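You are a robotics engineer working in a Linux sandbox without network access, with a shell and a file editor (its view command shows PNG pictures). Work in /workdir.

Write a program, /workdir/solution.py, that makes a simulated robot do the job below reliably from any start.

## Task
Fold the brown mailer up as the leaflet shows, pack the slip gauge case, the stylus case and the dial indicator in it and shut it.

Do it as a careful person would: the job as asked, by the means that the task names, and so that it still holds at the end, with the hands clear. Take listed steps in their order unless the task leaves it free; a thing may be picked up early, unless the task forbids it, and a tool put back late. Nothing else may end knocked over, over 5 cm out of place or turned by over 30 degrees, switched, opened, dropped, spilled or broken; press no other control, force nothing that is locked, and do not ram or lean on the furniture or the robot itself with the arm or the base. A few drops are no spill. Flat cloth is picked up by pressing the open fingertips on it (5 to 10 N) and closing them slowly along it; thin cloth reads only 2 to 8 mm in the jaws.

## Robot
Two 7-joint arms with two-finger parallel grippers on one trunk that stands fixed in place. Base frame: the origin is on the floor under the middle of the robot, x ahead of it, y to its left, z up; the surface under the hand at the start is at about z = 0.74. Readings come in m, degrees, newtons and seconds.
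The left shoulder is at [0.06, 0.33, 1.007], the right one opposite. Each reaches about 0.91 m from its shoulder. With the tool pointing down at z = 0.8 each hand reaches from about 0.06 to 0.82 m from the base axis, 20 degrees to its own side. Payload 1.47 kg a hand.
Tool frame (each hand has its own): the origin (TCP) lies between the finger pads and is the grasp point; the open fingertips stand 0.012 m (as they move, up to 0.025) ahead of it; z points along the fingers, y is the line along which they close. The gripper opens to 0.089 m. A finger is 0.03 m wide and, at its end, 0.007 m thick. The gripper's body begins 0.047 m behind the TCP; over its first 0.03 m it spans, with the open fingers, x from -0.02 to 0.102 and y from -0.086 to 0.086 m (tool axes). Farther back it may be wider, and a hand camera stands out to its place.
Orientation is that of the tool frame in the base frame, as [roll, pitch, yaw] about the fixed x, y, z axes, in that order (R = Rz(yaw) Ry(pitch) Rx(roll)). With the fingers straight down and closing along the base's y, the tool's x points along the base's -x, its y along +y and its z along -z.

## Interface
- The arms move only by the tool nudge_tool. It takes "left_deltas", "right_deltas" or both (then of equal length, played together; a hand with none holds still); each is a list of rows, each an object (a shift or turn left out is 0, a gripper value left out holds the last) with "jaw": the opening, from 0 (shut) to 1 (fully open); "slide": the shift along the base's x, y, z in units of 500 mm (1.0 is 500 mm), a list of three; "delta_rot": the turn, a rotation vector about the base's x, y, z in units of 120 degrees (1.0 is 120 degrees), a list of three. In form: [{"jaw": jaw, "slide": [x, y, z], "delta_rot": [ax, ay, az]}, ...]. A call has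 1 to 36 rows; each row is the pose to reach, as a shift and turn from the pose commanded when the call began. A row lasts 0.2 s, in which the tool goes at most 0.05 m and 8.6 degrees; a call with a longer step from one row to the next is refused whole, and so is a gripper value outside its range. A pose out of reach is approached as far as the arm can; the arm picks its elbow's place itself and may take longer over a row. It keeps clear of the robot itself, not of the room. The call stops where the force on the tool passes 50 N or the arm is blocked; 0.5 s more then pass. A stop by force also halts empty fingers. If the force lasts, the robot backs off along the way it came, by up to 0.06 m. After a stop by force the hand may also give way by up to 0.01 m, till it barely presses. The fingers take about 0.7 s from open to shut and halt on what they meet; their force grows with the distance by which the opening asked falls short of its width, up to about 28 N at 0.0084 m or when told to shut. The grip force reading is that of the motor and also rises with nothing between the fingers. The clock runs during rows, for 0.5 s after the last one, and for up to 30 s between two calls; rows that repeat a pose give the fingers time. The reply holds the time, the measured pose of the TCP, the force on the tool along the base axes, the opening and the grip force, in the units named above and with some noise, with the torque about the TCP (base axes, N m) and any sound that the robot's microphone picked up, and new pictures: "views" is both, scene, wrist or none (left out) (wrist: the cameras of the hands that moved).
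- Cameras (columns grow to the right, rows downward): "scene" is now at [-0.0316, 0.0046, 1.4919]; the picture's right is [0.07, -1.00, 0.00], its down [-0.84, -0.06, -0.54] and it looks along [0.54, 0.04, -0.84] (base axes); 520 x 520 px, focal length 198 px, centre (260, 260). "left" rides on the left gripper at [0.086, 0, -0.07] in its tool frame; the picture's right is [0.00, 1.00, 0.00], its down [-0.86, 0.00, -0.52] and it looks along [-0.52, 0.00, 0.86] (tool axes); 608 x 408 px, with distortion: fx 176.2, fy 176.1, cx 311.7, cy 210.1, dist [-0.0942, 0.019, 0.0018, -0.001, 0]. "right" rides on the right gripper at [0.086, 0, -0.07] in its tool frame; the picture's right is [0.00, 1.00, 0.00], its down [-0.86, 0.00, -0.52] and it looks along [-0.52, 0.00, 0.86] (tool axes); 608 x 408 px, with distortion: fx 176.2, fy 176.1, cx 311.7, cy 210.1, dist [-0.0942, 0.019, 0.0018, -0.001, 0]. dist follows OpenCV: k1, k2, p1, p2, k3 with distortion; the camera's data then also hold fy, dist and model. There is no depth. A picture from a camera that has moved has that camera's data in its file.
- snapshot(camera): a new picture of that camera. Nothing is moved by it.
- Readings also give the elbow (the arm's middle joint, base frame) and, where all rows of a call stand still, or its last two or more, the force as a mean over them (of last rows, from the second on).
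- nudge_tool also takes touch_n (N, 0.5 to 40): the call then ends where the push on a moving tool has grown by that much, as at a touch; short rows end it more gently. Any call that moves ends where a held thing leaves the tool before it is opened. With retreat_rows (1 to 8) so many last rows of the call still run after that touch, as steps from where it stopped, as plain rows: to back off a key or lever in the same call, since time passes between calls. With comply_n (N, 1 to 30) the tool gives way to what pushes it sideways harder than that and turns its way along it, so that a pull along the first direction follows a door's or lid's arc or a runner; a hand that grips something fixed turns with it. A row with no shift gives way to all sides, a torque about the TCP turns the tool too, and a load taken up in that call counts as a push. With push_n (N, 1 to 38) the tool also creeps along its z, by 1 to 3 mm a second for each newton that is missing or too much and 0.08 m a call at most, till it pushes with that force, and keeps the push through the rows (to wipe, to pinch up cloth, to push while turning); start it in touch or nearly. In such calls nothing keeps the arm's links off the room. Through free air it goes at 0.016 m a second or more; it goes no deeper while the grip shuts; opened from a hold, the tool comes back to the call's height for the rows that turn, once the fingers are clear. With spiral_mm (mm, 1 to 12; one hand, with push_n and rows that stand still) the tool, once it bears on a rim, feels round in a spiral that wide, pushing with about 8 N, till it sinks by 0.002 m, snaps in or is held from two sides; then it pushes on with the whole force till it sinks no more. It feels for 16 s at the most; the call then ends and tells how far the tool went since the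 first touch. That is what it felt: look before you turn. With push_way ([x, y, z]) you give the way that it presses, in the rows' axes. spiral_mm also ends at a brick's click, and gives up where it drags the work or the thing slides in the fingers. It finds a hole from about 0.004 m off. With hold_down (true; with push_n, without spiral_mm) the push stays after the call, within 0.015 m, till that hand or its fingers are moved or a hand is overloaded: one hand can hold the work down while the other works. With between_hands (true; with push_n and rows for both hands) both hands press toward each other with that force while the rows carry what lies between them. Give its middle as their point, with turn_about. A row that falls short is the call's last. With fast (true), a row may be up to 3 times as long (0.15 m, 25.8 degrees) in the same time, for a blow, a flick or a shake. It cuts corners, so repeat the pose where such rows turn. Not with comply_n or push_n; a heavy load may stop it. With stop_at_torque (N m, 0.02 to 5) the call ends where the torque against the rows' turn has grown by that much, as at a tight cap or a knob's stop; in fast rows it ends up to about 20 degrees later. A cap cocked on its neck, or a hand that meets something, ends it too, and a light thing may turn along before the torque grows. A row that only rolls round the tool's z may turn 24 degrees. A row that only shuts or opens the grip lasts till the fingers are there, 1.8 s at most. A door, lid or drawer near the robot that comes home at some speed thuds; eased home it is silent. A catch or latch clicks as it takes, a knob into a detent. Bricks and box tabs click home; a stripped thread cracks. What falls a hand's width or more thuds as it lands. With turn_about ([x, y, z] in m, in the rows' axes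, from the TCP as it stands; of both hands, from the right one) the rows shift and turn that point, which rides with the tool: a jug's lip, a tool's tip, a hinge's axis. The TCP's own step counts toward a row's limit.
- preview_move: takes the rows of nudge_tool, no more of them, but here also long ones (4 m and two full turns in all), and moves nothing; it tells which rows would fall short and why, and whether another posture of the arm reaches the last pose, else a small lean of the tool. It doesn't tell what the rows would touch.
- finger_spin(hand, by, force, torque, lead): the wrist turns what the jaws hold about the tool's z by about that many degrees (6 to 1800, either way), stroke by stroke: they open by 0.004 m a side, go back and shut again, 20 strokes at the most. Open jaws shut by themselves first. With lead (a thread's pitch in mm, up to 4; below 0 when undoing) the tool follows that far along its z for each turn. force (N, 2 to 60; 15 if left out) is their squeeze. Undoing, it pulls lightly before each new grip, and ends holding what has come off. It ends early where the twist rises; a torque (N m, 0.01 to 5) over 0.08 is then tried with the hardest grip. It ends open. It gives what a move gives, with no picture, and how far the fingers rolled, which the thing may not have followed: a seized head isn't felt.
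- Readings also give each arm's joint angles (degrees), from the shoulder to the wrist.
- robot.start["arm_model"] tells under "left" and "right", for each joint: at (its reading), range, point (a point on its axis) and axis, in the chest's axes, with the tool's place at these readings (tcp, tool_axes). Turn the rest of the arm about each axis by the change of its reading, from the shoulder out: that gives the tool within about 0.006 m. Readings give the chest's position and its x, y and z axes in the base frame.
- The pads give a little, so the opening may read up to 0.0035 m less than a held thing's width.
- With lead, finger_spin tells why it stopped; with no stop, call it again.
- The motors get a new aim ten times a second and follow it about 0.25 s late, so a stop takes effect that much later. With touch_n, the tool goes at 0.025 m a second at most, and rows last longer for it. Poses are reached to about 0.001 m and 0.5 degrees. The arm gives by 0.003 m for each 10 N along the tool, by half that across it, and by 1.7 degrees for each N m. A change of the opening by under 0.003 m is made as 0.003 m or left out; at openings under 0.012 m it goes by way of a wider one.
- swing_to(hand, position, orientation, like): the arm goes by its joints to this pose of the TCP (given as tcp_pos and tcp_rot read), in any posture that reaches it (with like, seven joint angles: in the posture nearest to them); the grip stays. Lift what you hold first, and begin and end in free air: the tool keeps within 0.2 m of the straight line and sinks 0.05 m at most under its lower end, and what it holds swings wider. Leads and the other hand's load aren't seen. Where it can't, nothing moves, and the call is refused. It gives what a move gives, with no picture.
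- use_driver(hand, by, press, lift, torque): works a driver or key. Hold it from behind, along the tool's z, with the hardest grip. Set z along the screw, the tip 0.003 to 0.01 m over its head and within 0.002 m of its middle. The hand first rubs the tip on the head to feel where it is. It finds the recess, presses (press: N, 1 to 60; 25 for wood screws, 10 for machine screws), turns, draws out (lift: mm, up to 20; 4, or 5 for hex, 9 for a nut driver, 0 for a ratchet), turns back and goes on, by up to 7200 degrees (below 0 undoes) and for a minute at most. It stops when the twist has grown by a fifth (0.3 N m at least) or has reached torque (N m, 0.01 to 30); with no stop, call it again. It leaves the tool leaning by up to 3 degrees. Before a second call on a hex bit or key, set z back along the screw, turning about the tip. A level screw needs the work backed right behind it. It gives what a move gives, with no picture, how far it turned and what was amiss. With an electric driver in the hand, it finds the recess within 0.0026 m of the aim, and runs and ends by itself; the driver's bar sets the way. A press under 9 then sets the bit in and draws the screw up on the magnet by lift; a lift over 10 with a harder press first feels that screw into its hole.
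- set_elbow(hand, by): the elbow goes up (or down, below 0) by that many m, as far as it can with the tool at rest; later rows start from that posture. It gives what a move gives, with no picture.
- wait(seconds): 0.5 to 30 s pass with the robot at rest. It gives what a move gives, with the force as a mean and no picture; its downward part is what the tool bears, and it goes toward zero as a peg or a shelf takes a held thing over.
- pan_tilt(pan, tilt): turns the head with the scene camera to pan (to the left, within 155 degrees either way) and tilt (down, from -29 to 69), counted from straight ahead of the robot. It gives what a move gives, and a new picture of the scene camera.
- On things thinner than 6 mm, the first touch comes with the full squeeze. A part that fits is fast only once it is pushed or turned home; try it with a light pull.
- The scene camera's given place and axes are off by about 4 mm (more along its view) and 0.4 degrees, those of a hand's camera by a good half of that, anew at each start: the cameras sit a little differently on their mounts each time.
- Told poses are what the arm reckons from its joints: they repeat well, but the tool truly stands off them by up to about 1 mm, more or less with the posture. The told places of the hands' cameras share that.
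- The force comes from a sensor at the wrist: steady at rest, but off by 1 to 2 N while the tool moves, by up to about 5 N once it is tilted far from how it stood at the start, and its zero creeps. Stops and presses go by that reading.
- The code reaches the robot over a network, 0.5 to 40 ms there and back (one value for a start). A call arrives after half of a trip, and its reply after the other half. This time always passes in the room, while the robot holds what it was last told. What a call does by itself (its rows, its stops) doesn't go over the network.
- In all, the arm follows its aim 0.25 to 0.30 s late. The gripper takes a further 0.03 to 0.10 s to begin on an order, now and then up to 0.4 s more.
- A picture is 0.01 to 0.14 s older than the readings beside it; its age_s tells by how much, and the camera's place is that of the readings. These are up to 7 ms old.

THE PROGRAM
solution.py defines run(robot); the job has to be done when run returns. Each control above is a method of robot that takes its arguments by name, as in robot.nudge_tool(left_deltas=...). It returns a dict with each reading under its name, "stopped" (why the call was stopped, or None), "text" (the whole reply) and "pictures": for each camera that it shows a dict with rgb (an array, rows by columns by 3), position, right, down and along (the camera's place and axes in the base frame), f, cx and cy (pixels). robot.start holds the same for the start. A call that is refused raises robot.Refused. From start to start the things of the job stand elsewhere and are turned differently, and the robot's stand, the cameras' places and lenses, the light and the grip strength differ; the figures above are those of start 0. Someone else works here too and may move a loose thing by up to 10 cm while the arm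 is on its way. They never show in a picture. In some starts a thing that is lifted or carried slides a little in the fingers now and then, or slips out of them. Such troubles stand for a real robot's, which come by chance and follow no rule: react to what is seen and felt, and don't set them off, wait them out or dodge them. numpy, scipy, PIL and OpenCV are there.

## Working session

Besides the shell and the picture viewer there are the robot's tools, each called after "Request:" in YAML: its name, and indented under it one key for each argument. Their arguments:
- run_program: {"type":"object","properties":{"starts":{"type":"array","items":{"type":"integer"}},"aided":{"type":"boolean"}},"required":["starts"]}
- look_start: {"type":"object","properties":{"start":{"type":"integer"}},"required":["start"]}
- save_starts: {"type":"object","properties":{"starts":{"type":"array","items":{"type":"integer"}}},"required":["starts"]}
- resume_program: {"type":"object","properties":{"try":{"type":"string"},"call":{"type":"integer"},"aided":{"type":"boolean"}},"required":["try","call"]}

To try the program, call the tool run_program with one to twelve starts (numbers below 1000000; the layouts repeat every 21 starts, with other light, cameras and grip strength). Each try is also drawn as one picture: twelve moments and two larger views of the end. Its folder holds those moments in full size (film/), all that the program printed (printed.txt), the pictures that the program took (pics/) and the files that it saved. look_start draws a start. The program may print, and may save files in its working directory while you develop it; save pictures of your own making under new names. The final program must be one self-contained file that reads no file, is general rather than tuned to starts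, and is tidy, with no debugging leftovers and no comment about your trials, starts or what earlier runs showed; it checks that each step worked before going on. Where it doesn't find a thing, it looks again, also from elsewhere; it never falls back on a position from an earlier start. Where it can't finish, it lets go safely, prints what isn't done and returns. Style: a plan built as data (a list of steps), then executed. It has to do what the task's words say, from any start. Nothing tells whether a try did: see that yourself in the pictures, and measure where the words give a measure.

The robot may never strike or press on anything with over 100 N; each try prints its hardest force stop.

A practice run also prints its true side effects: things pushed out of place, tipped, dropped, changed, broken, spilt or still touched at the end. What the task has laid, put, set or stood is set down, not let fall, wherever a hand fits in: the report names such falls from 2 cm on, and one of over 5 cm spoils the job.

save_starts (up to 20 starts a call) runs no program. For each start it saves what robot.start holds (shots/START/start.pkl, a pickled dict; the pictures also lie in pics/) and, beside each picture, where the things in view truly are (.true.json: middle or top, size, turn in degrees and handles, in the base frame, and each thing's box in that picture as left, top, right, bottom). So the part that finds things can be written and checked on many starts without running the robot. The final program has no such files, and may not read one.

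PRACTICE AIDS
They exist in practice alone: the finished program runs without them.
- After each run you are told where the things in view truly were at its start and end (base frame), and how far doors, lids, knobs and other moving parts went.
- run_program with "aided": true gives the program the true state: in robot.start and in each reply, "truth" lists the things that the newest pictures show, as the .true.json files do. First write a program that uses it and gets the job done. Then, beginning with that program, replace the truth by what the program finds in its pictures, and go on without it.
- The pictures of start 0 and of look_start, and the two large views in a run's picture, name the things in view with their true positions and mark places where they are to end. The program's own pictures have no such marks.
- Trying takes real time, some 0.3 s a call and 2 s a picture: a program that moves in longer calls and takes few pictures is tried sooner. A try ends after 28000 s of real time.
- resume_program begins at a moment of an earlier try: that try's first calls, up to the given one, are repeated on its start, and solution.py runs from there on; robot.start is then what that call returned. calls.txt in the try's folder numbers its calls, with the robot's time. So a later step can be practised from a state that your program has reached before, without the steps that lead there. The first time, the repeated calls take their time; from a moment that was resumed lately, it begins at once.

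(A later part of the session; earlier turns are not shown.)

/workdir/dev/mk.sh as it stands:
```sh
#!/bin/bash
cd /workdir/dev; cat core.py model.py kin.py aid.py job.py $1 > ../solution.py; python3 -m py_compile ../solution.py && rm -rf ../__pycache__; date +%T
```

```bash
cd /workdir; ls; ls src dev; wc -l src/*.py; cat src/mk.sh; cat src/a_geometry.py src/b_model.py
```

```text
dev
pics
runs
shots
solution.py
src
start0
dev:
aid.py
cam.py
core.py
e1.py
e2.py
e3.py
e4.py
e5.py
e6.py
job.py
kin.py
last.sh
lib0.py
m.sh
mk.sh
mock.py
model.py
plan.py
t2.py
t3.py
t4.py
t5.py
t6.py
t7.py
t8.py
t_kin.py

src:
a_geometry.py
b_model.py
c_arms.py
d_vision.py
e_job.py
f_run.py
mk.sh
t_v1.py
t_v2.py
z_dev.py
  122 src/a_geometry.py
   85 src/b_model.py
  194 src/c_arms.py
  245 src/d_vision.py
  737 src/e_job.py
   18 src/f_run.py
   24 src/t_v1.py
   15 src/t_v2.py
   64 src/z_dev.py
 1504 total
#!/bin/bash
# mk.sh            dev build;   mk.sh RUN INDEX [STOP]  resume build;   mk.sh final
cd /workdir/src
if [ "$1" = final ]; then cat [a-f]_*.py | grep -v '#D$' > ../solution.py
else cat [a-f]_*.py z_dev.py > ../solution.py
 if [ -n "$2" ]; then l=$(grep -h "^$2 " ../runs/$1*/states.txt | tail -1); echo "RESUME = pickle.loads(zlib.decompress(base64.b64decode('$(echo $l | cut -d' ' -f3)')))" >> ../solution.py; echo "resume $(basename ../runs/$1*) call $(echo $l | cut -d' ' -f2)"; fi
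 [ -n "$3" ] && echo "STOP_AT = $3" >> ../solution.py
fi
python3 -m py_compile ../solution.py && rm -rf ../__pycache__; date +%T
"""Folds a roll-end mailer, packs three things in it and shuts it.

Lengths are in mm and angles in degrees. The mailer's own frame has its origin on the table under the middle of
the box's floor, X to the right, Y toward the lid and Z up.
"""
import re

import cv2
import numpy as np
from scipy.spatial.transform import Rotation

HANDS = ('left', 'right')
SIDE = {'left': -1, 'right': 1}
OTHER = {'left': 'right', 'right': 'left'}
TABLE = 740.0
FULL = 88.8
UP = np.array([0., 0., 1.])


class Trouble(Exception):
    """A step did not work."""


def require(fact, complaint):
    if not fact:
        raise Trouble(complaint)


# ---------------------------------------------------------------- geometry

def sin(angle):
    return np.sin(np.radians(angle))


def cos(angle):
    return np.cos(np.radians(angle))


def wrapped(angle, period=360):
    return (angle + period / 2) % period - period / 2


def length(v):
    return float(np.linalg.norm(v))


def unit(v):
    return np.asarray(v, float) / length(v)


def turn(axis, angle):
    x, y, z = unit(axis)
    cross = np.array([[0, -z, y], [z, 0, -x], [-y, x, 0]])
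    return np.eye(3) + sin(angle) * cross + (1 - cos(angle)) * cross @ cross


def twist(R, R0):
    """The rotation vector from R0 to R."""
    return Rotation.from_matrix(R @ R0.T).as_rotvec(degrees=True)


def twisted(vector):
    return Rotation.from_rotvec(vector, degrees=True).as_matrix()


def rigid(R, p):
    T = np.eye(4)
    T[:3, :3], T[:3, 3] = R, p
    return T


def lying(place):
    """The frame of a thing that lies on the table at x, y, yaw."""
    return rigid(turn(UP, place[2]), [place[0], place[1], TABLE])


def about(point, axis, angle):
    R = turn(axis, angle)
    return rigid(R, np.asarray(point, float) - R @ np.asarray(point, float))


def carry(T, points):
    return np.asarray(points, float) @ T[:3, :3].T + T[:3, 3]


def at_height(points, z):
    points = np.asarray(points, float)
    return np.concatenate([points, np.full(points.shape[:-1] + (1,), z)], -1)


def lattice(*axes):
    return np.stack(np.meshgrid(*axes, indexing='ij'), -1).reshape(-1, len(axes)).astype(float)


def rectangle(x0, x1, y0, y1):
    return [(x0, y0), (x1, y0), (x1, y1), (x0, y1)]


def filling(outline, spacing):
    """Points spread over a convex outline."""
    outline = np.asarray(outline, np.float32)
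    spans = [np.linspace(a + 1, b - 1, int((b - a) / spacing) + 2) for a, b in zip(outline.min(0), outline.max(0))]
    return np.array([p for p in lattice(*spans) if cv2.pointPolygonTest(outline, tuple(p), False) >= 0])


def ramp(first, *legs):
    """The rows of values from first on through legs, each a number of rows and the values that it ends at."""
    rows = [np.array(first, float)]
    for count, *values in legs:
        rows += list(np.linspace(rows[-1], values, count + 1)[1:])
    return rows[1:]


def between(start, poses, step, angle):
    """The poses on from start, with more put between them so that no step is longer than that."""
    p0, R0 = start
    for p, R in poses:
        v = twist(R, R0)
        count = max(1, int(np.ceil(max(length(p - p0) / step, length(v) / angle))))
        for k in range(1, count + 1):
            yield p0 + (p - p0) * k / count, twisted(v * k / count) @ R0
        p0, R0 = p, R


# ---------------------------------------------------------------- the mailer and the things to pack

HALF_X, HALF_Y, WALL, CARD = 98.3, 61.5, 65.0, 3.0
MID = CARD / 2
LID_CREASE, TUCK_CREASE, WING_CREASE, EAR_CREASE = 126.5, 246.2, 87.3, 95.0


def panels():
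    """Each panel of the flat blank: its parent, a point of its crease, its outward direction and its outline."""
    table = {
        'floor': (None, None, None, rectangle(-HALF_X, HALF_X, -HALF_Y, HALF_Y)),
        'front wall': ('floor', (0, -HALF_Y), (0, -1), rectangle(-EAR_CREASE, EAR_CREASE, -HALF_Y - WALL, -HALF_Y)),
        'back wall': ('floor', (0, HALF_Y), (0, 1), rectangle(-EAR_CREASE, EAR_CREASE, HALF_Y, LID_CREASE)),
        'lid': ('back wall', (0, LID_CREASE), (0, 1), rectangle(-WING_CREASE, WING_CREASE, LID_CREASE, TUCK_CREASE)),
        'tuck': ('lid', (0, TUCK_CREASE), (0, 1), [(-82, TUCK_CREASE), (82, TUCK_CREASE), (82, 288), (77, 299), (66, 303.5),
                                                   (-66, 303.5), (-77, 299), (-82, 288)]),
    }
    ear = np.array([(EAR_CREASE, 64), (152, 64), (152, 108), (128, 121), (EAR_CREASE, 124.5)])
    wing = np.array([(WING_CREASE, 127.5), (104, 132), (119, 143), (143, 178), (143, 218), (WING_CREASE, 237)])
    for side, s in SIDE.items():
        for name, parent, crease, outline in (
                ('front ear', 'front wall', EAR_CREASE, ear * (1, -1)),
                ('back ear', 'back wall', EAR_CREASE, ear),
                ('wing', 'lid', WING_CREASE, wing),
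                ('outer wall', 'floor', HALF_X, rectangle(HALF_X, 163.3, -62, 62)),
                ('wall top', f'{side} outer wall', 163.3, rectangle(163.3, 170, -60, 60)),
                ('inner wall', f'{side} wall top', 170, [(170, -59), (232, -56), (232, 56), (170, 59)])):
            table[f'{side} {name}'] = (parent, (s * crease, 0), (s, 0), np.array(outline) * (s, 1))
    return table


PANELS = panels()


def folded(folds):
    """For each panel, what takes it from its place in the flat blank to its place at these fold angles."""
    moved = {}
    for name, (parent, point, outward, _) in PANELS.items():
        moved[name] = moved[parent] if parent else np.eye(4)
        if folds.get(name):
            moved[name] = moved[name] @ about([*point, MID], [outward[1], -outward[0], 0], folds[name])
    return moved


def prism(outline, foot, top):
    return np.vstack([at_height(outline, foot), at_height(outline, top)])


SLABS = {name: prism(panel[3], 0, CARD) for name, panel in PANELS.items()}
SPECKS = {name: at_height(filling(panel[3], 30), CARD) for name, panel in PANELS.items()}


def mailer_parts(place, folds, points=SLABS):
    """The corners, or other points, of each panel in the base frame."""
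    frame = lying(place)
    return [carry(frame @ T, points[name]) for name, T in folded(folds).items()]


class Item:
    """A thing to pack.

    Its outline lies about the place of the grip, with its length along x, and shows between two heights. Its
    tones lie in a range; at its edge they fall through three levels. It is set down in the box at the X of its
    berth, with the hand leaning by lean, and then pushed on to the X of shove.
    """

    def __init__(self, outline, heights, tones, edge, berth, shove=0, lean=0, stem=0):
        self.outline, self.heights, self.tones, self.edge = np.array(outline), heights, tones, edge
        self.berth, self.shove, self.lean, self.stem, self.top = berth, shove, lean, stem, heights[1]
        self.width = np.ptp(self.outline[:, 1])
        self.radius = np.linalg.norm(self.outline, axis=1).max()

    def parts(self, place):
        return [carry(lying(place), prism(self.outline, *self.heights))]


CARD_EDGE = (0.5, 0, -0.55)
ITEMS = {
    'slip gauge case': Item(rectangle(-42.5, 42.5, -22, 22), (1, 18), (0.4, 2.8), (0.3, 0.2, -0.4), berth=24, shove=55),
    'stylus case': Item(rectangle(-37.5, 37.5, -15, 15), (1, 17), (2.8, 12), (0.2, 1.3, 0.1), berth=0, shove=17),
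    'dial indicator': Item([(21.5 * cos(a), 21.5 * sin(a)) for a in range(0, 360, 15)], (15, 16), (-0.3, 0.65),
                           (-0.25, -0.4, -0.6), berth=-35, lean=7, stem=50),
}
```

```bash
cd /workdir; cat src/c_arms.py
```

```text
# ---------------------------------------------------------------- the arms

def aim(along, camera):
    """The tool's axes with the fingers pointing along that way and the camera on that side."""
    z = unit(along)
    x = unit(np.asarray(camera, float) - z * (z @ np.asarray(camera, float)))
    return np.stack([x, np.cross(z, x), z], 1)


def from_side(s, lean):
    return aim([-s * sin(lean), 0, -cos(lean)], [-s * cos(lean), 0, sin(lean)])


def from_front(lean):
    return aim([0, sin(lean), -cos(lean)], [0, -cos(lean), -sin(lean)])


def tips_ahead(opening):
    return np.sqrt(55.0 ** 2 - (opening / 2 - 9) ** 2) - 29.9


DOWN = aim(-UP, [-1, 0, 0])
STAY = (None, None, None)
POSTURES = {
    'elbow up': (22, 9, 6, 119, -4, 49, -149),
    'elbow out': (-90, 75, 84, 135, -47, 52, -155),
    'over the wing': (-34, 50, 101, 83, -50, 104, -164),
    'level': (-26, 22, 28, 135, 86, 80, -19),
    'camera out': (20, 0, 10, 110, 0, 70, 110),
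}


class Dropped(Trouble):
    """A carried thing left the fingers."""


class Linkage:
    """The kinematics of one arm."""

    def __init__(self, start, hand):
        model = start['arm_model'][hand]
        chest = rigid(np.array(start['chest axes']).T, np.array(start['chest position']) * 1000)
        self.at = np.array(model['at'])
        self.low, self.high = np.array(model['range']).T
        self.points = carry(chest, np.array(model['point']) * 1000)
        self.axes = np.array([chest[:3, :3] @ unit(a) for a in model['axis']])
        self.cross = np.array([np.cross(np.eye(3), a) for a in self.axes])
        tool = Rotation.from_matrix(np.array(model['tool_axes']).T).as_matrix()
        self.tool = chest @ rigid(tool, np.array(model['tcp']) * 1000)

    def forward(self, q):
        """The tool's pose, and a point and the direction of each joint's axis."""
        angles = (q - self.at)[:, None, None]
        turns = np.eye(3) + sin(angles) * self.cross + (1 - cos(angles)) * self.cross @ self.cross
        R, p, points, axes = np.eye(3), np.zeros(3), [], []
        for point, axis, step in zip(self.points, self.axes, turns):
            points.append(R @ point + p)
            axes.append(R @ axis)
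            R = R @ step
            p = points[-1] - R @ point
        return R @ self.tool[:3, 3] + p, R @ self.tool[:3, :3], np.array(points), np.array(axes)

    def solve(self, q, p, R, rounds=12):
        """The posture nearest to q that reaches the pose, and by how much it misses."""
        for _ in range(rounds):
            here, facing, points, axes = self.forward(q)
            error = np.concatenate([(p - here) / 300, np.radians(twist(R, facing))])
            miss = length(error)
            if miss < 1e-3:
                break
            J = np.hstack([np.cross(axes, here - points) / 300, axes]).T
            for _ in range(2):
                step = np.degrees(J.T @ np.linalg.solve(J @ J.T + 1e-3 * np.eye(6), error * min(1, 0.4 / miss)))
                blocked = ((q <= self.low) & (step < 0)) | ((q >= self.high) & (step > 0))
                if not blocked.any():
                    break
                J = J * ~blocked
            q = np.clip(q + step, self.low, self.high)
        return q, miss

    def margin(self, q, poses):
        """How near the joints come to their ends along these poses; -1 if the arm cannot follow them."""
        least = 90
        for p, R in between(self.forward(q)[:2], poses, 60, 15):
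            q, miss = self.solve(q, p, R)
            if miss > 0.01:
                return -1
            least = min(least, *(q - self.low), *(self.high - q))
        return least


class Arms:
    """Moves the hands through points, each a position, an orientation and an opening, or None for no change."""

    def __init__(self, robot):
        self.robot, self.last = robot, robot.start
        self.clicks = 0
        self.carried = {}
        self.goal = {hand: self.pose(hand) for hand in HANDS}
        self.links = {hand: Linkage(robot.start, hand) for hand in HANDS}

    def pose(self, hand):
        return (np.array(self.last[hand + '_tcp_pos']) * 1000,
                Rotation.from_euler('xyz', self.last[hand + '_tcp_rot'], degrees=True).as_matrix())

    def force(self, hand):
        return np.array(self.last[hand + '_contact_force'])

    def opening(self, hand):
        return self.last[hand + '_gripper_width'] * 1000

    def joints(self, hand):
        return np.array(self.last[hand + '_joint angles'])

    def sync(self, *hands):
        self.goal.update({hand: self.pose(hand) for hand in hands})

    def note(self, reply):
        self.last = reply
        self.clicks += sum(line.count('click') for line in reply['text'].split('\n') if line.startswith('heard'))

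    def wait(self, seconds):
        self.note(self.robot.wait(seconds=seconds))

    def can_follow(self, hand, points):
        return self.links[hand].margin(self.joints(hand), [point[:2] for point in points]) > 6

    def swing(self, hand, posture, R):
        """Changes the arm's posture, high up and away from the work."""
        p = np.array([420, -220 * SIDE[hand], TABLE + 330])
        here = self.goal[hand][0]
        if here[2] < p[2] - 40:
            self.move({hand: [(np.array([*here[:2], p[2] - 40]), None, None)]})
        like, _ = self.links[hand].solve(np.array(POSTURES[posture], float), p, R, rounds=40)
        self.note(self.robot.swing_to(hand=hand, position=(p / 1000).tolist(), like=like.tolist(),
                                      orientation=Rotation.from_matrix(R).as_euler('xyz', degrees=True).tolist()))
        self.sync(hand)
        dbg('SWING', hand, posture, like.round(), self.joints(hand), self.last['t'], self.last['stopped'])  #D
        require(length(self.goal[hand][0] - p) < 30, f'the {hand} arm did not get into its posture')

    def rows(self, paths, step):
        """The paths cut into rows that the hands go through together."""
        rows = {hand: [(*self.goal[hand], None)] for hand in paths}
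        for index in range(max(map(len, paths.values()))):
            legs = {}
            for hand, path in paths.items():
                (p0, R0, _), (p, R, jaw) = rows[hand][-1], path[index] if index < len(path) else STAY
                legs[hand] = (p0, R0, np.zeros(3) if p is None else p - p0, np.zeros(3) if R is None else twist(R, R0), jaw)
            count = max(1, *(int(np.ceil(max(length(leg[2]) / step, length(leg[3]) / 8.3))) for leg in legs.values()))
            for hand, (p0, R0, shift, roll, jaw) in legs.items():
                rows[hand] += [(p0 + shift * k / count, twisted(roll * k / count) @ R0, jaw) for k in range(1, count + 1)]
        return {hand: path[1:] for hand, path in rows.items()}

    def deltas(self, hand, rows):
        p0, R0 = self.goal[hand]
        return [{'slide': ((p - p0) / 500).tolist(), 'delta_rot': (twist(R, R0) / 120).tolist(),
                 **({} if jaw is None else {'jaw': float(np.clip(jaw / FULL, 0, 1))})} for p, R, jaw in rows]

    def move(self, paths, step=40, **options):
        """Tells whether the hands came to the end of their paths, and not to a touch."""
        restarts = 0
        while any(paths.values()):
            rows = self.rows(paths, step)
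            self.note(self.robot.nudge_tool(**{hand + '_deltas': self.deltas(hand, rows[hand][:36]) for hand in rows}, **options))
            stopped, done = self.last['stopped'], 36
            if stopped:
                dbg('STOP', stopped) if 'as much' not in stopped else None  #D
                self.sync(*(HANDS if 'left the tool' in stopped else rows))
            else:
                for hand in rows:
                    self.arrive(hand, *rows[hand][:36][-1][:2], pushing='push_n' in options)
            for hand, width in self.carried.items():
                if self.opening(hand) < width - 9:
                    self.carried = {}
                    raise Dropped('it slipped out of the fingers')
            if stopped and 'left the tool' in stopped and restarts < 6:
                row = re.search(r'row (\d+)', stopped)
                done, restarts = int(row.group(1)) - 1 if row else 0, restarts + 1
            elif stopped:
                require('touch_n' in options, stopped)
                return False
            paths = {hand: rows[hand][done:] for hand in rows}
        return True

    def arrive(self, hand, p, R, pushing):
        """Keeps track of the pose that the next rows count from."""
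        here, facing = self.pose(hand)
        miss, askew, give = length(here - p), length(twist(facing, R)), length(self.force(hand))
        require(pushing or (miss < 20 + give and askew < 6), f'the {hand} hand fell short by {miss:.0f} mm and {askew:.0f} degrees')
        astray = pushing or miss > 1.0 + 0.8 * give or askew > 0.8 + 0.5 * give
        self.goal[hand] = (here, facing) if astray else (p, R)
        dbg('  astray', hand, (here - p).round(1), round(askew, 1), round(give, 1), self.last['t']) if astray and not pushing and miss + askew > 3 else None  #D
```

```bash
cd /workdir; cat src/d_vision.py
```

```text
# ---------------------------------------------------------------- seeing

def sample(image, uv):
    """The image's values at these pixels; 0 outside it."""
    flat = np.clip(uv.reshape(-1, 2), -9, 9999).astype(np.float32)
    rows = np.vstack([flat, np.zeros((-len(flat) % 512 + 512, 2), np.float32)]).reshape(-1, 512, 2)
    return cv2.remap(image, rows, None, cv2.INTER_LINEAR).ravel()[:len(flat)].reshape(uv.shape[:-1])


class View:
    """One picture without its distortion. Its tone is -1 on the table, 1 on card and near 0 on grey things."""

    def __init__(self, picture, camera, casts, mounts):
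        self.camera, self.mounts = camera, mounts
        self.told = np.array(picture['position']) * 1000
        self.axes = np.array([picture[k] for k in ('right', 'down', 'along')], float)
        self.focal = np.array([picture['f'], picture.get('fy', picture['f'])])
        self.centre = np.array([picture['cx'], picture['cy']], float)
        rgb = np.asarray(picture['rgb'], np.float32)
        if picture.get('dist') is not None:
            lens = lambda centre: np.array([[self.focal[0], 0, centre[0]], [0, self.focal[1], centre[1]], [0, 0, 1]])
            maps = cv2.initUndistortRectifyMap(lens(self.centre), np.array(picture['dist'], float), None, lens(self.centre + 30),
                                               (rgb.shape[1] + 60, rgb.shape[0] + 60), cv2.CV_32FC1)
            rgb, self.centre = cv2.remap(rgb, *maps, cv2.INTER_LINEAR), self.centre + 30
        red, green, _ = cv2.split(cv2.GaussianBlur(rgb, (0, 0), 0.6))
        teal = (red < 0.92 * green) & (green > 60)
        if teal.mean() > 0.08 or camera not in casts:
            casts[camera] = 0.8 / np.median(red[teal] / green[teal]) if teal.any() else 1.0
        self.bright = red * np.float32(casts[camera])
        self.tone = (self.bright - green) / (self.bright + green + 8) / 0.103

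    def project(self, points):
        """The pixels of these points, far outside the picture for those behind the camera."""
        mount = self.mounts[self.camera]
        seen = ((points - self.told) @ self.axes.T - mount[:3]) @ twisted(mount[3:])
        depth = seen[..., 2:]
        return np.where(depth > 10, self.centre + self.focal * seen[..., :2] / np.maximum(depth, 10), -1e4)

    def cover(self, parts):
        """The pixels that these convex parts cover, and the two corners of each edge round each of them."""
        mask = np.zeros(self.tone.shape, np.float32)
        edges, first = [np.zeros((0, 2), int)], 0
        for part in parts:
            uv = self.project(part)
            if np.abs(uv).max() < 3000:
                hull = cv2.convexHull(uv.astype(np.float32), returnPoints=False).ravel()
                cv2.fillConvexPoly(mask, np.round(uv[hull] * 8).astype(np.int32), 1, shift=3)
                edges.append(first + np.stack([hull, np.roll(hull, -1)], 1))
            first += len(part)
        return mask, np.vstack(edges)

    def silhouette(self, parts):
        """Pixels along the outline of the parts, with the outward direction and the edge of each."""
        mask, edges = self.cover(parts)
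        a, b = self.project(np.vstack(parts))[edges.T]
        sizes = np.linalg.norm(b - a, axis=1)
        counts = np.diff(np.floor(np.cumsum(sizes) / 3), prepend=0).astype(int)
        which = np.repeat(np.arange(len(edges)), counts)
        share = (np.arange(len(which)) - (np.cumsum(counts) - counts)[which] + 0.5) / counts[which]
        pixels = a[which] + (b - a)[which] * share[:, None]
        outward = (b - a)[which][:, ::-1] * (1, -1) / sizes[which, None]
        keep = ((sample(mask, pixels + 2 * outward) + sample(mask, pixels + 4 * outward) < 0.1)
                & (sample(mask, pixels - 3 * outward) > 0.9))
        return pixels[keep], outward[keep], edges[which[keep]]

    def marks(self, parts, levels, reach):
        """Where, within reach of the outline of the parts, the tone falls through these levels."""
        pixels, outward, edges = self.silhouette(parts)
        offsets = np.arange(-reach - 2.5, reach + 3, 0.5)
        tones = sample(self.tone, pixels[:, None] + offsets[:, None] * outward[:, None])
        high, middle, low = levels
        inner, outer = tones[:, 5:-6], tones[:, 6:-5]
        found = (inner >= middle) & (outer < middle) & (tones[:, :-11] > high) & (tones[:, 11:] < low)
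        shifts = np.where(found, offsets[5:-6] + 0.5 * (inner - middle) / np.maximum(inner - outer, 1e-6), 99)
        shift = shifts[np.arange(len(shifts)), np.abs(shifts).argmin(1)]
        keep = shift < 99
        return (pixels + shift[:, None] * outward)[keep], edges[keep]

    def votes(self, parts, levels):
        """How many places along the outline of the parts bear it out, and how many speak against it."""
        pixels, outward, _ = self.silhouette(parts)
        inside, outside = (sample(self.tone, pixels + way * outward) for way in (-2.5, 2.5))
        return np.array([((inside > levels[0]) & (outside < levels[2])).sum(),
                         ((inside < -0.6) | (outside > levels[1] + 0.8)).sum()])

    def misses(self, corners, marks):
        pixels, edges = marks
        a, b = self.project(corners)[edges.T]
        along, off = b - a, pixels - a
        return (along[:, 0] * off[:, 1] - along[:, 1] * off[:, 0]) / (np.linalg.norm(along, axis=1) + 1e-9)


def fit(views, shape, guess, spread, levels=CARD_EDGE, reaches=(10, 6, 3, 2)):
    """The values, about guess, with which the outline of shape(values) suits the views best, and their uncertainty."""
    guess, spread = np.array(guess, float), np.array(spread, float)
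    values = guess.copy()
    for reach in reaches:
        parts = shape(values)
        marks = [view.marks(parts, levels, reach) for view in views]

        def misses(values):
            corners = np.vstack(shape(values))
            return np.concatenate([view.misses(corners, found) for view, found in zip(views, marks)])
        now = misses(values)
        slopes = np.stack([(misses(values + step) - now) / 0.05 for step in 0.05 * np.eye(len(values))], 1)
        change = np.zeros(len(values))
        for scale in (1, 0.5, 0.3, 0.25, 0.25):
            weights = 0.1 / (1 + ((now + slopes @ change) / (scale * reach)) ** 2)
            normal = slopes.T * weights @ slopes + np.diag(spread ** -2)
            change = -np.linalg.solve(normal, slopes.T * weights @ now + (values - guess) / spread ** 2)
        values += change
    return values, np.sqrt(np.diag(np.linalg.inv(normal)))


def votes(views, parts, levels=CARD_EDGE):
    return sum(view.votes(parts, levels) for view in views)


def merit(views, parts, levels=CARD_EDGE):
    return votes(views, parts, levels) @ (1, -1)


def search(views, specks, worth, around, span, steps, count=1):
    """Places, within span of around, at which the specks of a thing fall on the tones of most worth."""
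    maps = [worth(view.tone).astype(np.float32) for view in views]

    def scored(around, span, step):
        xs, ys, yaws = (c + d * np.arange(-(s // d), s // d + 1) for c, s, d in zip(around, span, step))
        shifts = at_height(lattice(xs, ys), TABLE)[:, None]
        scores = [sum(sample(image, view.project(specks @ turn(UP, yaw).T + shifts)).sum(1) for view, image in zip(views, maps))
                  for yaw in yaws]
        return lattice(xs, ys, yaws), np.transpose(scores).ravel()
    coarse, fine = np.array(steps)
    places, scores = scored(around, span, coarse)
    for _ in range(count):
        best = places[scores.argmax()]
        scores[(np.abs(places - best) < 2.5 * coarse).all(1)] = -np.inf
        near, worths = scored(best, coarse, fine)
        yield near[worths.argmax()]


def search_mailer(views, folds, around, span):
    specks = np.vstack(mailer_parts((0, 0, 0), folds, SPECKS)) - TABLE * UP
    return search(views, specks, lambda tone: np.interp(tone, (-0.9, -0.3, 0.5, 0.9), (-1.5, 0, 0, 1)), around, span,
                  [(25, 25, 10), (6, 6, 2.5)], count=5)


class Chart:
    """The table top as the views show it, in cells of the base frame."""
    CELL = 4
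    XS, YS = np.arange(200, 1000, CELL), np.arange(-760, 760, CELL)
    CELLS = lattice(XS, YS).reshape(len(XS), len(YS), 2)

    def __init__(self, views):
        seen = np.any([sample(view.tone, view.project(at_height(self.CELLS, TABLE))) < -0.6 for view in views], 0)
        self.bare = cv2.morphologyEx(seen.astype(np.uint8), cv2.MORPH_OPEN, np.ones((3, 3), np.uint8))
        require(self.bare.mean() > 0.1, 'the table is not in view')
        self.front = self.XS[self.bare.mean(1) > 0.2].min()
        self.right, self.left = self.YS[self.bare.mean(0) > 0.2][[0, -1]]

    def add(self, parts):
        """Counts the cells under and closely round these parts as table, as far as the table goes."""
        under = np.zeros_like(self.bare)
        for part in parts:
            cells = (part[:, 1::-1] - (self.YS[0], self.XS[0])) / self.CELL
            cv2.fillConvexPoly(under, cv2.convexHull(np.round(cells).astype(np.int32)), 1)
        self.bare |= cv2.dilate(under, np.ones((9, 9), np.uint8)) & (self.XS >= self.front)[:, None]

    def free(self, points):
        """For each point, whether no more than the table and the things of the job is there."""
        cells = (points[..., 1::-1] - (self.YS[0], self.XS[0])) / self.CELL
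        return sample(self.bare.astype(np.float32), cells) > 0.5

    @classmethod
    def candidates(cls, views, item, mailer):
        """Places where the item's colour lies with table or mailer all round it, the likeliest first."""
        def disc(radius):
            offsets = lattice(*[np.arange(-20, 21) * cls.CELL] * 2)
            return (np.linalg.norm(offsets, axis=1) <= radius).reshape(41, 41).astype(np.float32)
        core, ring = disc(0.6 * item.radius), disc(item.radius + 22) - disc(item.radius + 8)
        scores = []
        for view in views:
            uv = view.project(at_height(cls.CELLS, TABLE + item.top))
            tone, covered = sample(view.tone, uv), sample(view.cover(mailer)[0], uv) > 0.5
            like = (tone > item.tones[0]) & (tone < item.tones[1]) & ~covered & (sample(view.bright, uv) > 45)
            share = lambda mask, kernel: cv2.filter2D(mask.astype(np.float32), -1, kernel / kernel.sum())
            scores.append(share(like, core) * share((tone < -0.55) | covered, ring) ** 2)
        score = np.max(scores, 0) + np.mean(scores, 0)
        for _ in range(3):
            if score.max() < 0.12:
                return
            best = cls.CELLS[np.unravel_index(score.argmax(), score.shape)]
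            score[np.linalg.norm(cls.CELLS - best, axis=2) < 50] = 0
            yield best


def fit_item(views, item, around):
    """The item's place near around, with its stem along x if it has one; None if its outline is not there."""
    low, high = item.tones
    worth = lambda tone: np.where(tone < -0.6, -1, np.where((tone > low) & (tone < high), 1, 0.3))
    guess, = search(views, at_height(filling(item.outline, 6), item.top), worth, (*around[:2], 0),
                    (21, 21, 0 if item.stem else 90), [(7, 7, 15), (2, 2, 3)])
    place, _ = fit(views, item.parts, guess, (15, 15, 0.1 if item.stem else 20), item.edge, (6, 4, 3, 2))
    agree, against = votes(views, item.parts(place), item.edge)
    if agree < 0.3 * max(len(view.silhouette(item.parts(place))[0]) for view in views) or against > 0.7 * agree:
        return None
    if item.stem:
        yaws = np.arange(0, 360, 3)
        line = lambda aside: np.array([carry(lying([*place[:2], yaw]), lattice(range(29, item.stem - 3, 2), [aside], [8])) for yaw in yaws])
        tone = lambda aside: sum(np.minimum(sample(view.tone, view.project(line(aside))), 0.3).mean(1) for view in views)
        place[2] = yaws[(tone(0) - np.maximum(tone(-7), tone(7))).argmax()]
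    return place


def find_item(views, item, mailer):
    for around in Chart.candidates(views, item, mailer):
        place = fit_item(views, item, around)
        if place is not None:
            return place
    return None


class Eyes:
    """The three cameras, with what has been learnt of their colour casts and of how they sit on their mounts."""

    def __init__(self, robot):
        self.robot = robot
        self.casts = {}
        self.mounts = {camera: np.zeros(6) for camera in ('scene', *HANDS)}

    def views(self, *cameras):
        return [View(self.robot.snapshot(camera=camera)['pictures'][camera], camera, self.casts, self.mounts) for camera in cameras]

    def calibrate(self, views, place):
        """Fits the mounts of the hand cameras to views of the flat blank; gives its place, or None if they disagree."""
        def shape(values):
            self.mounts.update(zip(HANDS, values[3:].reshape(2, 6)))
            return mailer_parts(values[:3], {})
        values, _ = fit(views, shape, [*place, *np.zeros(12)], [10, 10, 4, *([2.5] * 3 + [0.3] * 3) * 2], reaches=(10, 6, 3, 2, 1.5))
        if all(agree > 4 * against for agree, against in (view.votes(shape(values), CARD_EDGE) for view in views)):
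            return values[:3]
        shape(np.zeros(15))
        return None
```

```bash
cd /workdir; sed -n 1,370p src/e_job.py
```

```text
# ---------------------------------------------------------------- the job

SQUARE = -90.0
PIVOT = np.array([0., 30, 0])
SLIP = 0.6
ELBOW_ROOM = rectangle(-380, 390, -190, 150), rectangle(0, 390, 150, 285)
LOOKOUTS = ((420, 220, 330), (560, 330, 300), (380, 420, 280), (600, 150, 330))
PACKING_LEAN = 10
LID_TILT = 55


class Job:
    def __init__(self, robot):
        self.arms, self.eyes = Arms(robot), Eyes(robot)
        self.place = self.site = self.chart = None
        self.folds = {name: 0 for name in PANELS}
        self.lying = {}
        self.packed = []

    # -------- moving in the mailer's frame

    @property
    def axes(self):
        return turn(UP, self.place[2])

    def at(self, tip, R, opening=0., on=np.eye(4)):
        """The point that puts the fingertips there, in the mailer's frame as moved by on."""
        T = lying(self.place) @ on
        R = T[:3, :3] @ R
        return carry(T, tip) - R[:, 2] * tips_ahead(opening), R, opening

    def panel(self, name, **folds):
        return folded({**self.folds, **{key.replace('_', ' '): angle for key, angle in folds.items()}})[name]

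    def tip(self, hand):
        p, R = self.arms.pose(hand)
        return carry(np.linalg.inv(lying(self.place)), p + R[:, 2] * tips_ahead(self.arms.opening(hand)))

    def shifted(self, hand, by, jaw=None):
        return self.arms.goal[hand][0] + self.axes @ np.asarray(by, float), None, jaw

    def moved(self, hand, T):
        p, R = self.arms.goal[hand]
        return carry(T, p), T[:3, :3] @ R, None

    def go(self, hand, *points, **options):
        return self.arms.move({hand: points}, **options)

    def press(self, hand, force, way=-UP, rows=5, **options):
        self.go(hand, *[STAY] * rows, push_n=force, push_way=(self.axes @ unit(way)).tolist(), **options)

    def hold_down(self, hand, spot, R, force=22):
        low = CARD + 15 * abs(R[2, 0]) + 4 * abs(R[2, 1])
        self.go(hand, self.at([*spot, low + 30], R), self.at([*spot, low + 2], R))
        self.go(hand, self.at([*spot, low - 5], R), touch_n=3, step=1.4)
        self.press(hand, force, hold_down=True, rows=3)

    def lift(self, *hands, by=45):
        self.arms.move({hand: [self.shifted(hand, by * UP), STAY] for hand in hands})
        self.arms.sync(*hands)

    def vantage(self, hand):
        return self.at([SIDE[hand] * 145, -60, 180], from_front(0) @ turn(UP, 15 * SIDE[hand]), FULL)

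    def recentre(self, hand):
        """Draws the mailer, which that hand holds, to the work place."""
        self.go(hand, self.moved(hand, lying(self.site) @ np.linalg.inv(lying(self.place))), step=15)
        self.place = self.site.copy()

    # -------- looking

    def parts(self):
        return mailer_parts(self.place, self.folds)

    def locate(self, views, free=()):
        """Finds the mailer and the angles of the free folds in the views; tells whether they bear that out."""
        def shape(values):
            return mailer_parts(values[:3], {**self.folds, **dict(zip(free, values[3:]))})

        def guesses():
            angles = [self.folds[name] for name in free]
            if self.place is not None:
                yield [[*self.place, *angles]]
                yield [[*self.place, angle, *angles[1:]] for angle in range(0, 100, 15) if free]
                yield [[*place, *angles] for place in search_mailer(views, self.folds, self.place, (125, 125, 40))]
            yield [[*place, *angles] for place in search_mailer(views, self.folds, (560, -40, 0), (200, 275, 180))]
        for group in filter(None, guesses()):
            fits = [fit(views, shape, guess, [12, 12, 5] + [8] * len(free)) for guess in group]
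            values, doubt = max(fits, key=lambda found: merit(views, shape(found[0])))
            agree, against = votes(views, shape(values))
            dbg('  fit', len(group), values.round(1), doubt.round(1), agree, against)  #D
            if agree > 50 and agree > 3.5 * against and doubt[:3].max() < 2:
                self.place = np.array([*values[:2], wrapped(values[2])])
                self.folds.update(zip(free, values[3:]))
                return True
        return False

    def look(self, *hands, free=()):
        """Looks at the mailer from above with these hands, and again from higher up if it isn't found."""
        self.arms.move({hand: [self.vantage(hand), STAY] for hand in hands})
        views = self.eyes.views(*hands)
        if not self.locate(views, free):
            self.arms.move({hand: [self.shifted(hand, [SIDE[hand] * 60, -30, 110]), STAY] for hand in hands})
            views = self.eyes.views('scene', *hands)
            require(self.locate(views, free), 'the mailer is not to be seen in the state that it should be in')
        st(self, 'looked', look=True)  #D
        return views

    def note_items(self, views, names):
        """Notes where these things lie; gives those that the views don't show."""
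        found = {name: find_item(views, ITEMS[name], self.parts()) for name in names}
        self.lying.update({name: place for name, place in found.items() if place is not None})
        dbg('  items', {n[:4]: None if p is None else p.round() for n, p in found.items()})  #D
        return [name for name, place in found.items() if place is None]

    def lookout(self, hand, x, y, height):
        return np.array([x, -SIDE[hand] * y, TABLE + height]), turn(UP, -15 * SIDE[hand]) @ DOWN, FULL

    def seek(self, name):
        for lookout in LOOKOUTS:
            self.arms.move({hand: [self.shifted(hand, [0, 0, max(0, 280 - self.tip(hand)[2])]), self.lookout(hand, *lookout), STAY]
                            for hand in HANDS})
            if not self.note_items(self.eyes.views('scene', *HANDS), [name]):
                return
        raise Trouble(f'the {name} is not to be seen')

    def survey(self):
        """Finds the blank, the things to pack and a work place that is clear of the leaflet."""
        views = [View(picture, camera, self.eyes.casts, self.eyes.mounts) for camera, picture in self.arms.robot.start['pictures'].items()]
        for hand in HANDS:
            self.arms.swing(hand, 'elbow up', self.lookout(hand, *LOOKOUTS[0])[1])
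        for lookout in LOOKOUTS:
            self.arms.move({hand: [self.lookout(hand, *lookout), STAY] for hand in HANDS})
            fresh = self.eyes.views('scene', *HANDS)
            views += fresh
            if self.locate(fresh):
                break
        require(self.place is not None, 'the blank is not to be seen')
        st(self, 'surveyed', look=True)  #D
        for name in self.note_items(fresh, ITEMS):
            self.seek(name)
        self.chart = Chart(views)
        self.chart.add(self.parts() + [ITEMS[name].parts(place)[0] for name, place in self.lying.items()])
        needed = at_height(np.vstack([filling(rectangle(-420, 420, -60, 155), 15), filling(rectangle(-170, 170, 155, 260), 15),
                                      filling(rectangle(-105, 105, 260, 330), 15)]), 0)
        sites = [np.array([x, y, SQUARE]) for x in range(460, 531, 5) for y in range(-120, 41, 10) if x > self.chart.front + 75]
        require(sites, 'the table is too far away')
        self.site = min(sites, key=lambda site: length((site[:2] - (495, -10)) * (1, 0.6))
                        + 20 * (~self.chart.free(carry(lying(site), needed))).sum())
        dbg('site', self.site, self.chart.front, (~self.chart.free(carry(lying(self.site), needed))).sum())  #D

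    # -------- making room and sliding the blank to the work place

    def route(self):
        """The places through which the blank slides to the work place, the way round that keeps clear of the leaflet."""
        start, end = (carry(lying(place), PIVOT)[:2] for place in (self.place, self.site))
        short = wrapped(self.site[2] - self.place[2])
        routes = []
        for by in [short] + [short - np.sign(short) * 360] * (abs(short) > 120):
            shares = np.linspace(0, 1, 25)
            yaws = self.place[2] + by * shares
            routes.append(np.array([[*(start + (end - start) * share - (turn(UP, yaw) @ PIVOT)[:2]), yaw] for share, yaw in zip(shares, yaws)]))

        def hindrances(route):
            specks = np.vstack([part for place in route for part in mailer_parts(place, {}, SPECKS)])
            return (~self.chart.free(specks[specks[:, 0] > self.chart.front + 10])).sum() + 0.2 * np.ptp(route[:, 2])
        return min(routes, key=hindrances)

    def taken(self):
        """Points of the table that the blank or the hands are going to sweep."""
        room = at_height(np.vstack([filling(zone, 25) for zone in ELBOW_ROOM]), 0)
        swept = [part for place in self.route()[::2] for part in mailer_parts(place, {}, SPECKS)]
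        return np.vstack([carry(lying(self.site), room), *swept])[:, :2]

    def in_the_way(self, name, taken):
        item = ITEMS[name]
        outline = np.vstack([item.outline, [item.stem, 0]])
        corners = carry(lying(self.lying[name]), at_height(outline, 0))[:, :2]
        return np.linalg.norm(corners[:, None] - taken, axis=2).min() < 20

    def park(self, name, taken):
        """Sets the thing down at the nearest spot that is out of the way."""
        spots = lattice(np.arange(max(self.chart.front + 60, 380), 720, 15), np.arange(self.chart.right + 50, self.chart.left - 50, 10))
        around = at_height(filling(rectangle(-20, 110, -40, 40), 20), 0)
        others = [place[:2] for other, place in self.lying.items() if other != name]
        spots = [spot for spot in spots if (np.abs(taken - spot) / (85, 60)).max(1).min() > 1
                 and all((np.abs(spot - other) / (115, 95)).max() > 1 for other in others)
                 and self.chart.free(around + [*spot, 0]).all()]
        require(spots, f'there is no room to put the {name} aside')
        spot = min(spots, key=lambda spot: length(spot - self.lying[name][:2]) + 0.5 * length(spot - (520, 0)))
        hand, flipped = self.pick(name)
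        place = np.array([*spot, 180 * flipped])
        self.go(hand, self.shifted(hand, 26 * UP), self.grip(name, (*spot, 0), 26), self.grip(name, (*spot, 0), 7), step=30)
        self.set_down(hand, name, self.grip(name, (*spot, 0), -4), 8)
        self.lying[name] = place
        self.lift(hand, by=70)
        st(self, 'parked')  #D

    def stroke(self):
        """Slides the blank a part of its way under two fingertips, which go further than it does."""
        route = self.route()
        start, end = (carry(lying(place), PIVOT) for place in (route[0], route[-1]))
        by = route[-1, 2] - route[0, 2]
        share = 1 / np.ceil(max(abs(by) / 48, length(end - start) / 70)) / SLIP
        shift, by = (end - start) * share, by * share

        def fingertip(hand, part, height):
            s = SIDE[hand]
            R = aim([0, s * sin(8), -cos(8)], [-cos(20), s * sin(20), 0])
            spot = start + shift * (part - 0.5 * (1 - SLIP)) + turn(UP, by * (part - 0.5)) @ [0, -s * 115, CARD + height]
            return spot - R[:, 2] * tips_ahead(0), R, 0
        parts = np.linspace(0, 1, 2 + int((length(shift) + 2 * abs(by)) / 12))[1:]
        push = dict(push_n=4, push_way=(-UP).tolist())
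        self.arms.move({hand: [fingertip(hand, 0, 70), fingertip(hand, 0, 3)] for hand in HANDS})
        self.arms.move({hand: [STAY] * 3 for hand in HANDS}, **push)
        self.arms.move({hand: [(self.arms.goal[hand][0] + fingertip(hand, part, 0)[0] - fingertip(hand, 0, 0)[0], None, None) for part in parts]
                        for hand in HANDS}, **push)
        st(self, 'stroked', True)  #D
        self.lift(*HANDS, by=40)
        centre, yaw = start + shift * SLIP, self.place[2] + by * SLIP
        self.place = np.array([*(centre - turn(UP, yaw) @ PIVOT)[:2], yaw])

    def make_room(self):
        """Puts aside what is in the way and slides the blank to the work place, looking again after each move."""
        for _ in range(16):
            taken = self.taken()
            blocking = [name for name in ITEMS if self.in_the_way(name, taken)]
            if blocking:
                try:
                    self.park(max(blocking, key=lambda name: abs(self.lying[name][1])), taken)
                except Dropped:
                    self.let_go()
            elif length(self.place[:2] - self.site[:2]) > 20 or abs(wrapped(self.place[2] - SQUARE)) > 6:
                self.stroke()
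            else:
                return
            self.arms.move({hand: [self.lookout(hand, 470, 230, 240), STAY] for hand in HANDS})
            views = self.eyes.views(*HANDS)
            require(self.locate(views) or self.locate(self.eyes.views('scene', *HANDS)), 'the blank is not to be seen')
            st(self, 'seen', look=True)  #D
            self.note_items(views, ITEMS)
        raise Trouble('the blank does not come to the work place')

    def calibrate(self):
        """Learns how the hand cameras sit, from views of the blank with each hand turned two ways."""
        for _ in range(3):
            views = self.look(*HANDS)
            for hand in HANDS:
                s, other = SIDE[hand], OTHER[hand]
                self.arms.move({hand: [self.at([s * 10, 30, 170], aim(-UP, [-s, 0.3, 0]), FULL), STAY, STAY],
                                other: [self.at([-s * 300, -40, 200], from_front(0), FULL)]})
                views += self.eyes.views(hand)
                if hand == HANDS[0]:
                    self.arms.move({hand: [self.vantage(hand)]})
            place = self.eyes.calibrate(views, self.place)
            dbg('mounts', self.eyes.mounts, place)  #D
            if place is not None:
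                self.place = place
                st(self, 'calibrated', look=True)  #D
                return
            self.make_room()
        raise Trouble('the views of the blank do not agree')

    # -------- the front and back walls

    def raise_front_wall(self):
        """Buckles the front wall up by its edge while the floor is held down, and bends it well past upright."""
        x, spot, forward = -30, (-15, 42), np.array([0., 1, 0])
        R, hold = from_front(0), aim([-0.6 * sin(25), -0.8 * sin(25), -cos(25)], [-0.9, 0.4, 0])
        edge = np.array([x, -HALF_Y - WALL, 0.4])

        def arc(angle):
            return np.array([0, -WALL * cos(angle), WALL * sin(angle)])

        def behind(angle):
            if angle < 90:
                return self.at([x, -HALF_Y - 15 - MID - WALL * cos(angle), np.interp(angle, (35, 90), (14, 45))], R)
            leaning = from_front(np.interp(angle, (100, 140), (0, 15)))
            return self.at(carry(self.panel('front wall', front_wall=angle), [x, -HALF_Y - 46, 0]) + 15 * leaning[:, 0], leaning)
        for _ in range(3):
            self.arms.move({'right': [self.at([60, 50, 110], hold), self.at([*spot, 50], hold)],
                            'left': [self.at(edge + [-70, -30, 110], R), self.at(edge - 24 * forward + 50 * UP, R)]})
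            st(self, 'ready', True)  #D
            self.hold_down('right', spot, hold)
            if self.folds['front wall'] < 20:
                self.go('left', self.at(edge - 20 * forward + 3 * UP, R), self.at(edge - 19 * forward + UP, R), self.at(edge - 18 * forward, R))
                self.go('left', self.at(edge - 8 * forward, R), touch_n=2, step=1.4)
                self.press('left', 13, forward)
                st(self, 'push')  #D
                for first, last in ((0, 12), (12, 27), (27, 45), (45, 66)):
                    self.go('left', *[self.shifted('left', arc(angle) - arc(first)) for angle in np.linspace(first, last, 5)[1:]],
                            push_n=13, push_way=(self.axes @ -unit(arc((first + last) / 2 - 5))).tolist())
                st(self, 'arc')  #D
                self.go('left', self.shifted('left', [0, -20, -4]), self.shifted('left', [0, -42, -6]), STAY, step=12)
                self.arms.sync('left')
                self.place[:2] += (self.axes @ (self.tip('right') - [*spot, 0]))[:2]
            self.go('left', self.at(edge - 18 * forward + 14 * UP, R), *[behind(angle) for angle in np.linspace(35, 137, 11)])
            st(self, 'over')  #D
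            self.go('left', *[behind(angle) for angle in (120, 100, 80, 60)], self.at([x, -125, 95], R), step=25)
            self.lift('right', by=70)
            self.folds['front wall'] = 66
            self.look(*HANDS, free=['front wall'])
            if self.folds['front wall'] > 52:
                return
        raise Trouble('the front wall does not stay up')

    def wall_pinch(self, hand, depth, opening):
        s = SIDE[hand]
        R = aim([-s * sin(20), cos(20), 0], [-s * cos(20), -sin(20), 0])
        return self.at([s * 35, -HALF_Y - WALL + depth, MID], R, opening, self.panel('front wall'))

    def take_front_wall(self, hand, angle=None):
        """Pinches the front wall, sets it to that angle and draws the mailer to the work place."""
        for _ in range(3):
            self.go(hand, self.wall_pinch(hand, -40, 30), self.wall_pinch(hand, 28, 30))
            self.go(hand, self.wall_pinch(hand, 28, 0))
            st(self, 'pinched', True)  #D
            if 1.5 < self.arms.opening(hand) < 6:
                self.place, self.folds['front wall'] = self.site.copy(), angle or self.folds['front wall']
                self.go(hand, self.wall_pinch(hand, 28, 0), step=15)
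                st(self, 'brought', True)  #D
                return
            self.leave_front_wall(hand)
            self.look(hand, free=['front wall'])
        raise Trouble('the front wall is not between the fingers')

    def leave_front_wall(self, hand, angle=None):
        self.folds['front wall'] = angle or self.folds['front wall']
        self.go(hand, self.wall_pinch(hand, 28, 0), *[self.wall_pinch(hand, 28, 30)] * 3, self.wall_pinch(hand, -30, 30))

    def tilted(self, hand, angle):
        """The point at which that hand has rolled the mailer onto the edge on its own side."""
        s = SIDE[hand]
        return self.moved(hand, about(carry(lying(self.place), [s * HALF_X, 0, 0]), self.axes @ [0, s, 0], angle))

    def raise_back_wall(self):
        """Gets a finger under the lid and bends the back wall well past upright while the blank is held down."""
        def behind(angle):
            R = from_side(1, np.interp(angle, (12, 32), (66, 88)))
            on = self.panel('back wall', back_wall=angle)
            face = on[:3, 2]
            return self.at(carry(on, [100, HALF_Y + 145, 0]) - R[:, 0] * 15 * np.clip(face[2] * 4, -1, 1) - R[:, 1] * 5 * np.sign(face @ R[:, 1]), R)
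        low = from_side(1, 66)
        for _ in range(3):
            if self.folds['back wall'] < 25:
                self.go('right', self.at([220, 60, 150], from_side(1, 30)))
                self.take_front_wall('left')
                self.go('right', self.at([200, 205, 80], low), self.at([170, 205, 18], low))
                st(self, 'beside', True)  #D
                self.go('left', self.tilted('left', 12))
                self.go('right', self.at([100, 205, 18], low))
                st(self, 'under')  #D
                self.leave_front_wall('left')
                self.go('left', self.at([-30, -10, 90], from_side(-1, 10)))
                self.hold_down('left', (-30, -10), from_side(-1, 10))
                st(self, 'hold', True)  #D
                self.go('right', *[behind(angle) for angle in (15, 25, 35, 45, 55, 64, 73, 82, 90, 80, 70, 60, 50, 38)])
                st(self, 'eased')  #D
                self.lift('left', by=100)
            else:
                p, R, _ = behind(self.folds['back wall'] - 20)
                self.go('right', self.at([260, 0, 170], from_side(1, 40)), (p + self.axes @ [110, 0, 0], R, 0), (p, R, 0))
            self.go('left', self.at([-187, -10, 100], from_side(-1, 42)))
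            self.hold_down('left', (-187, -10), from_side(-1, 42), 28)
            st(self, 'hold', True)  #D
            self.go('right', *[behind(angle) for angle in (*range(55, 136, 10), 141, 146, 150)])
            st(self, 'bent', True)  #D
            self.arms.wait(7)
```

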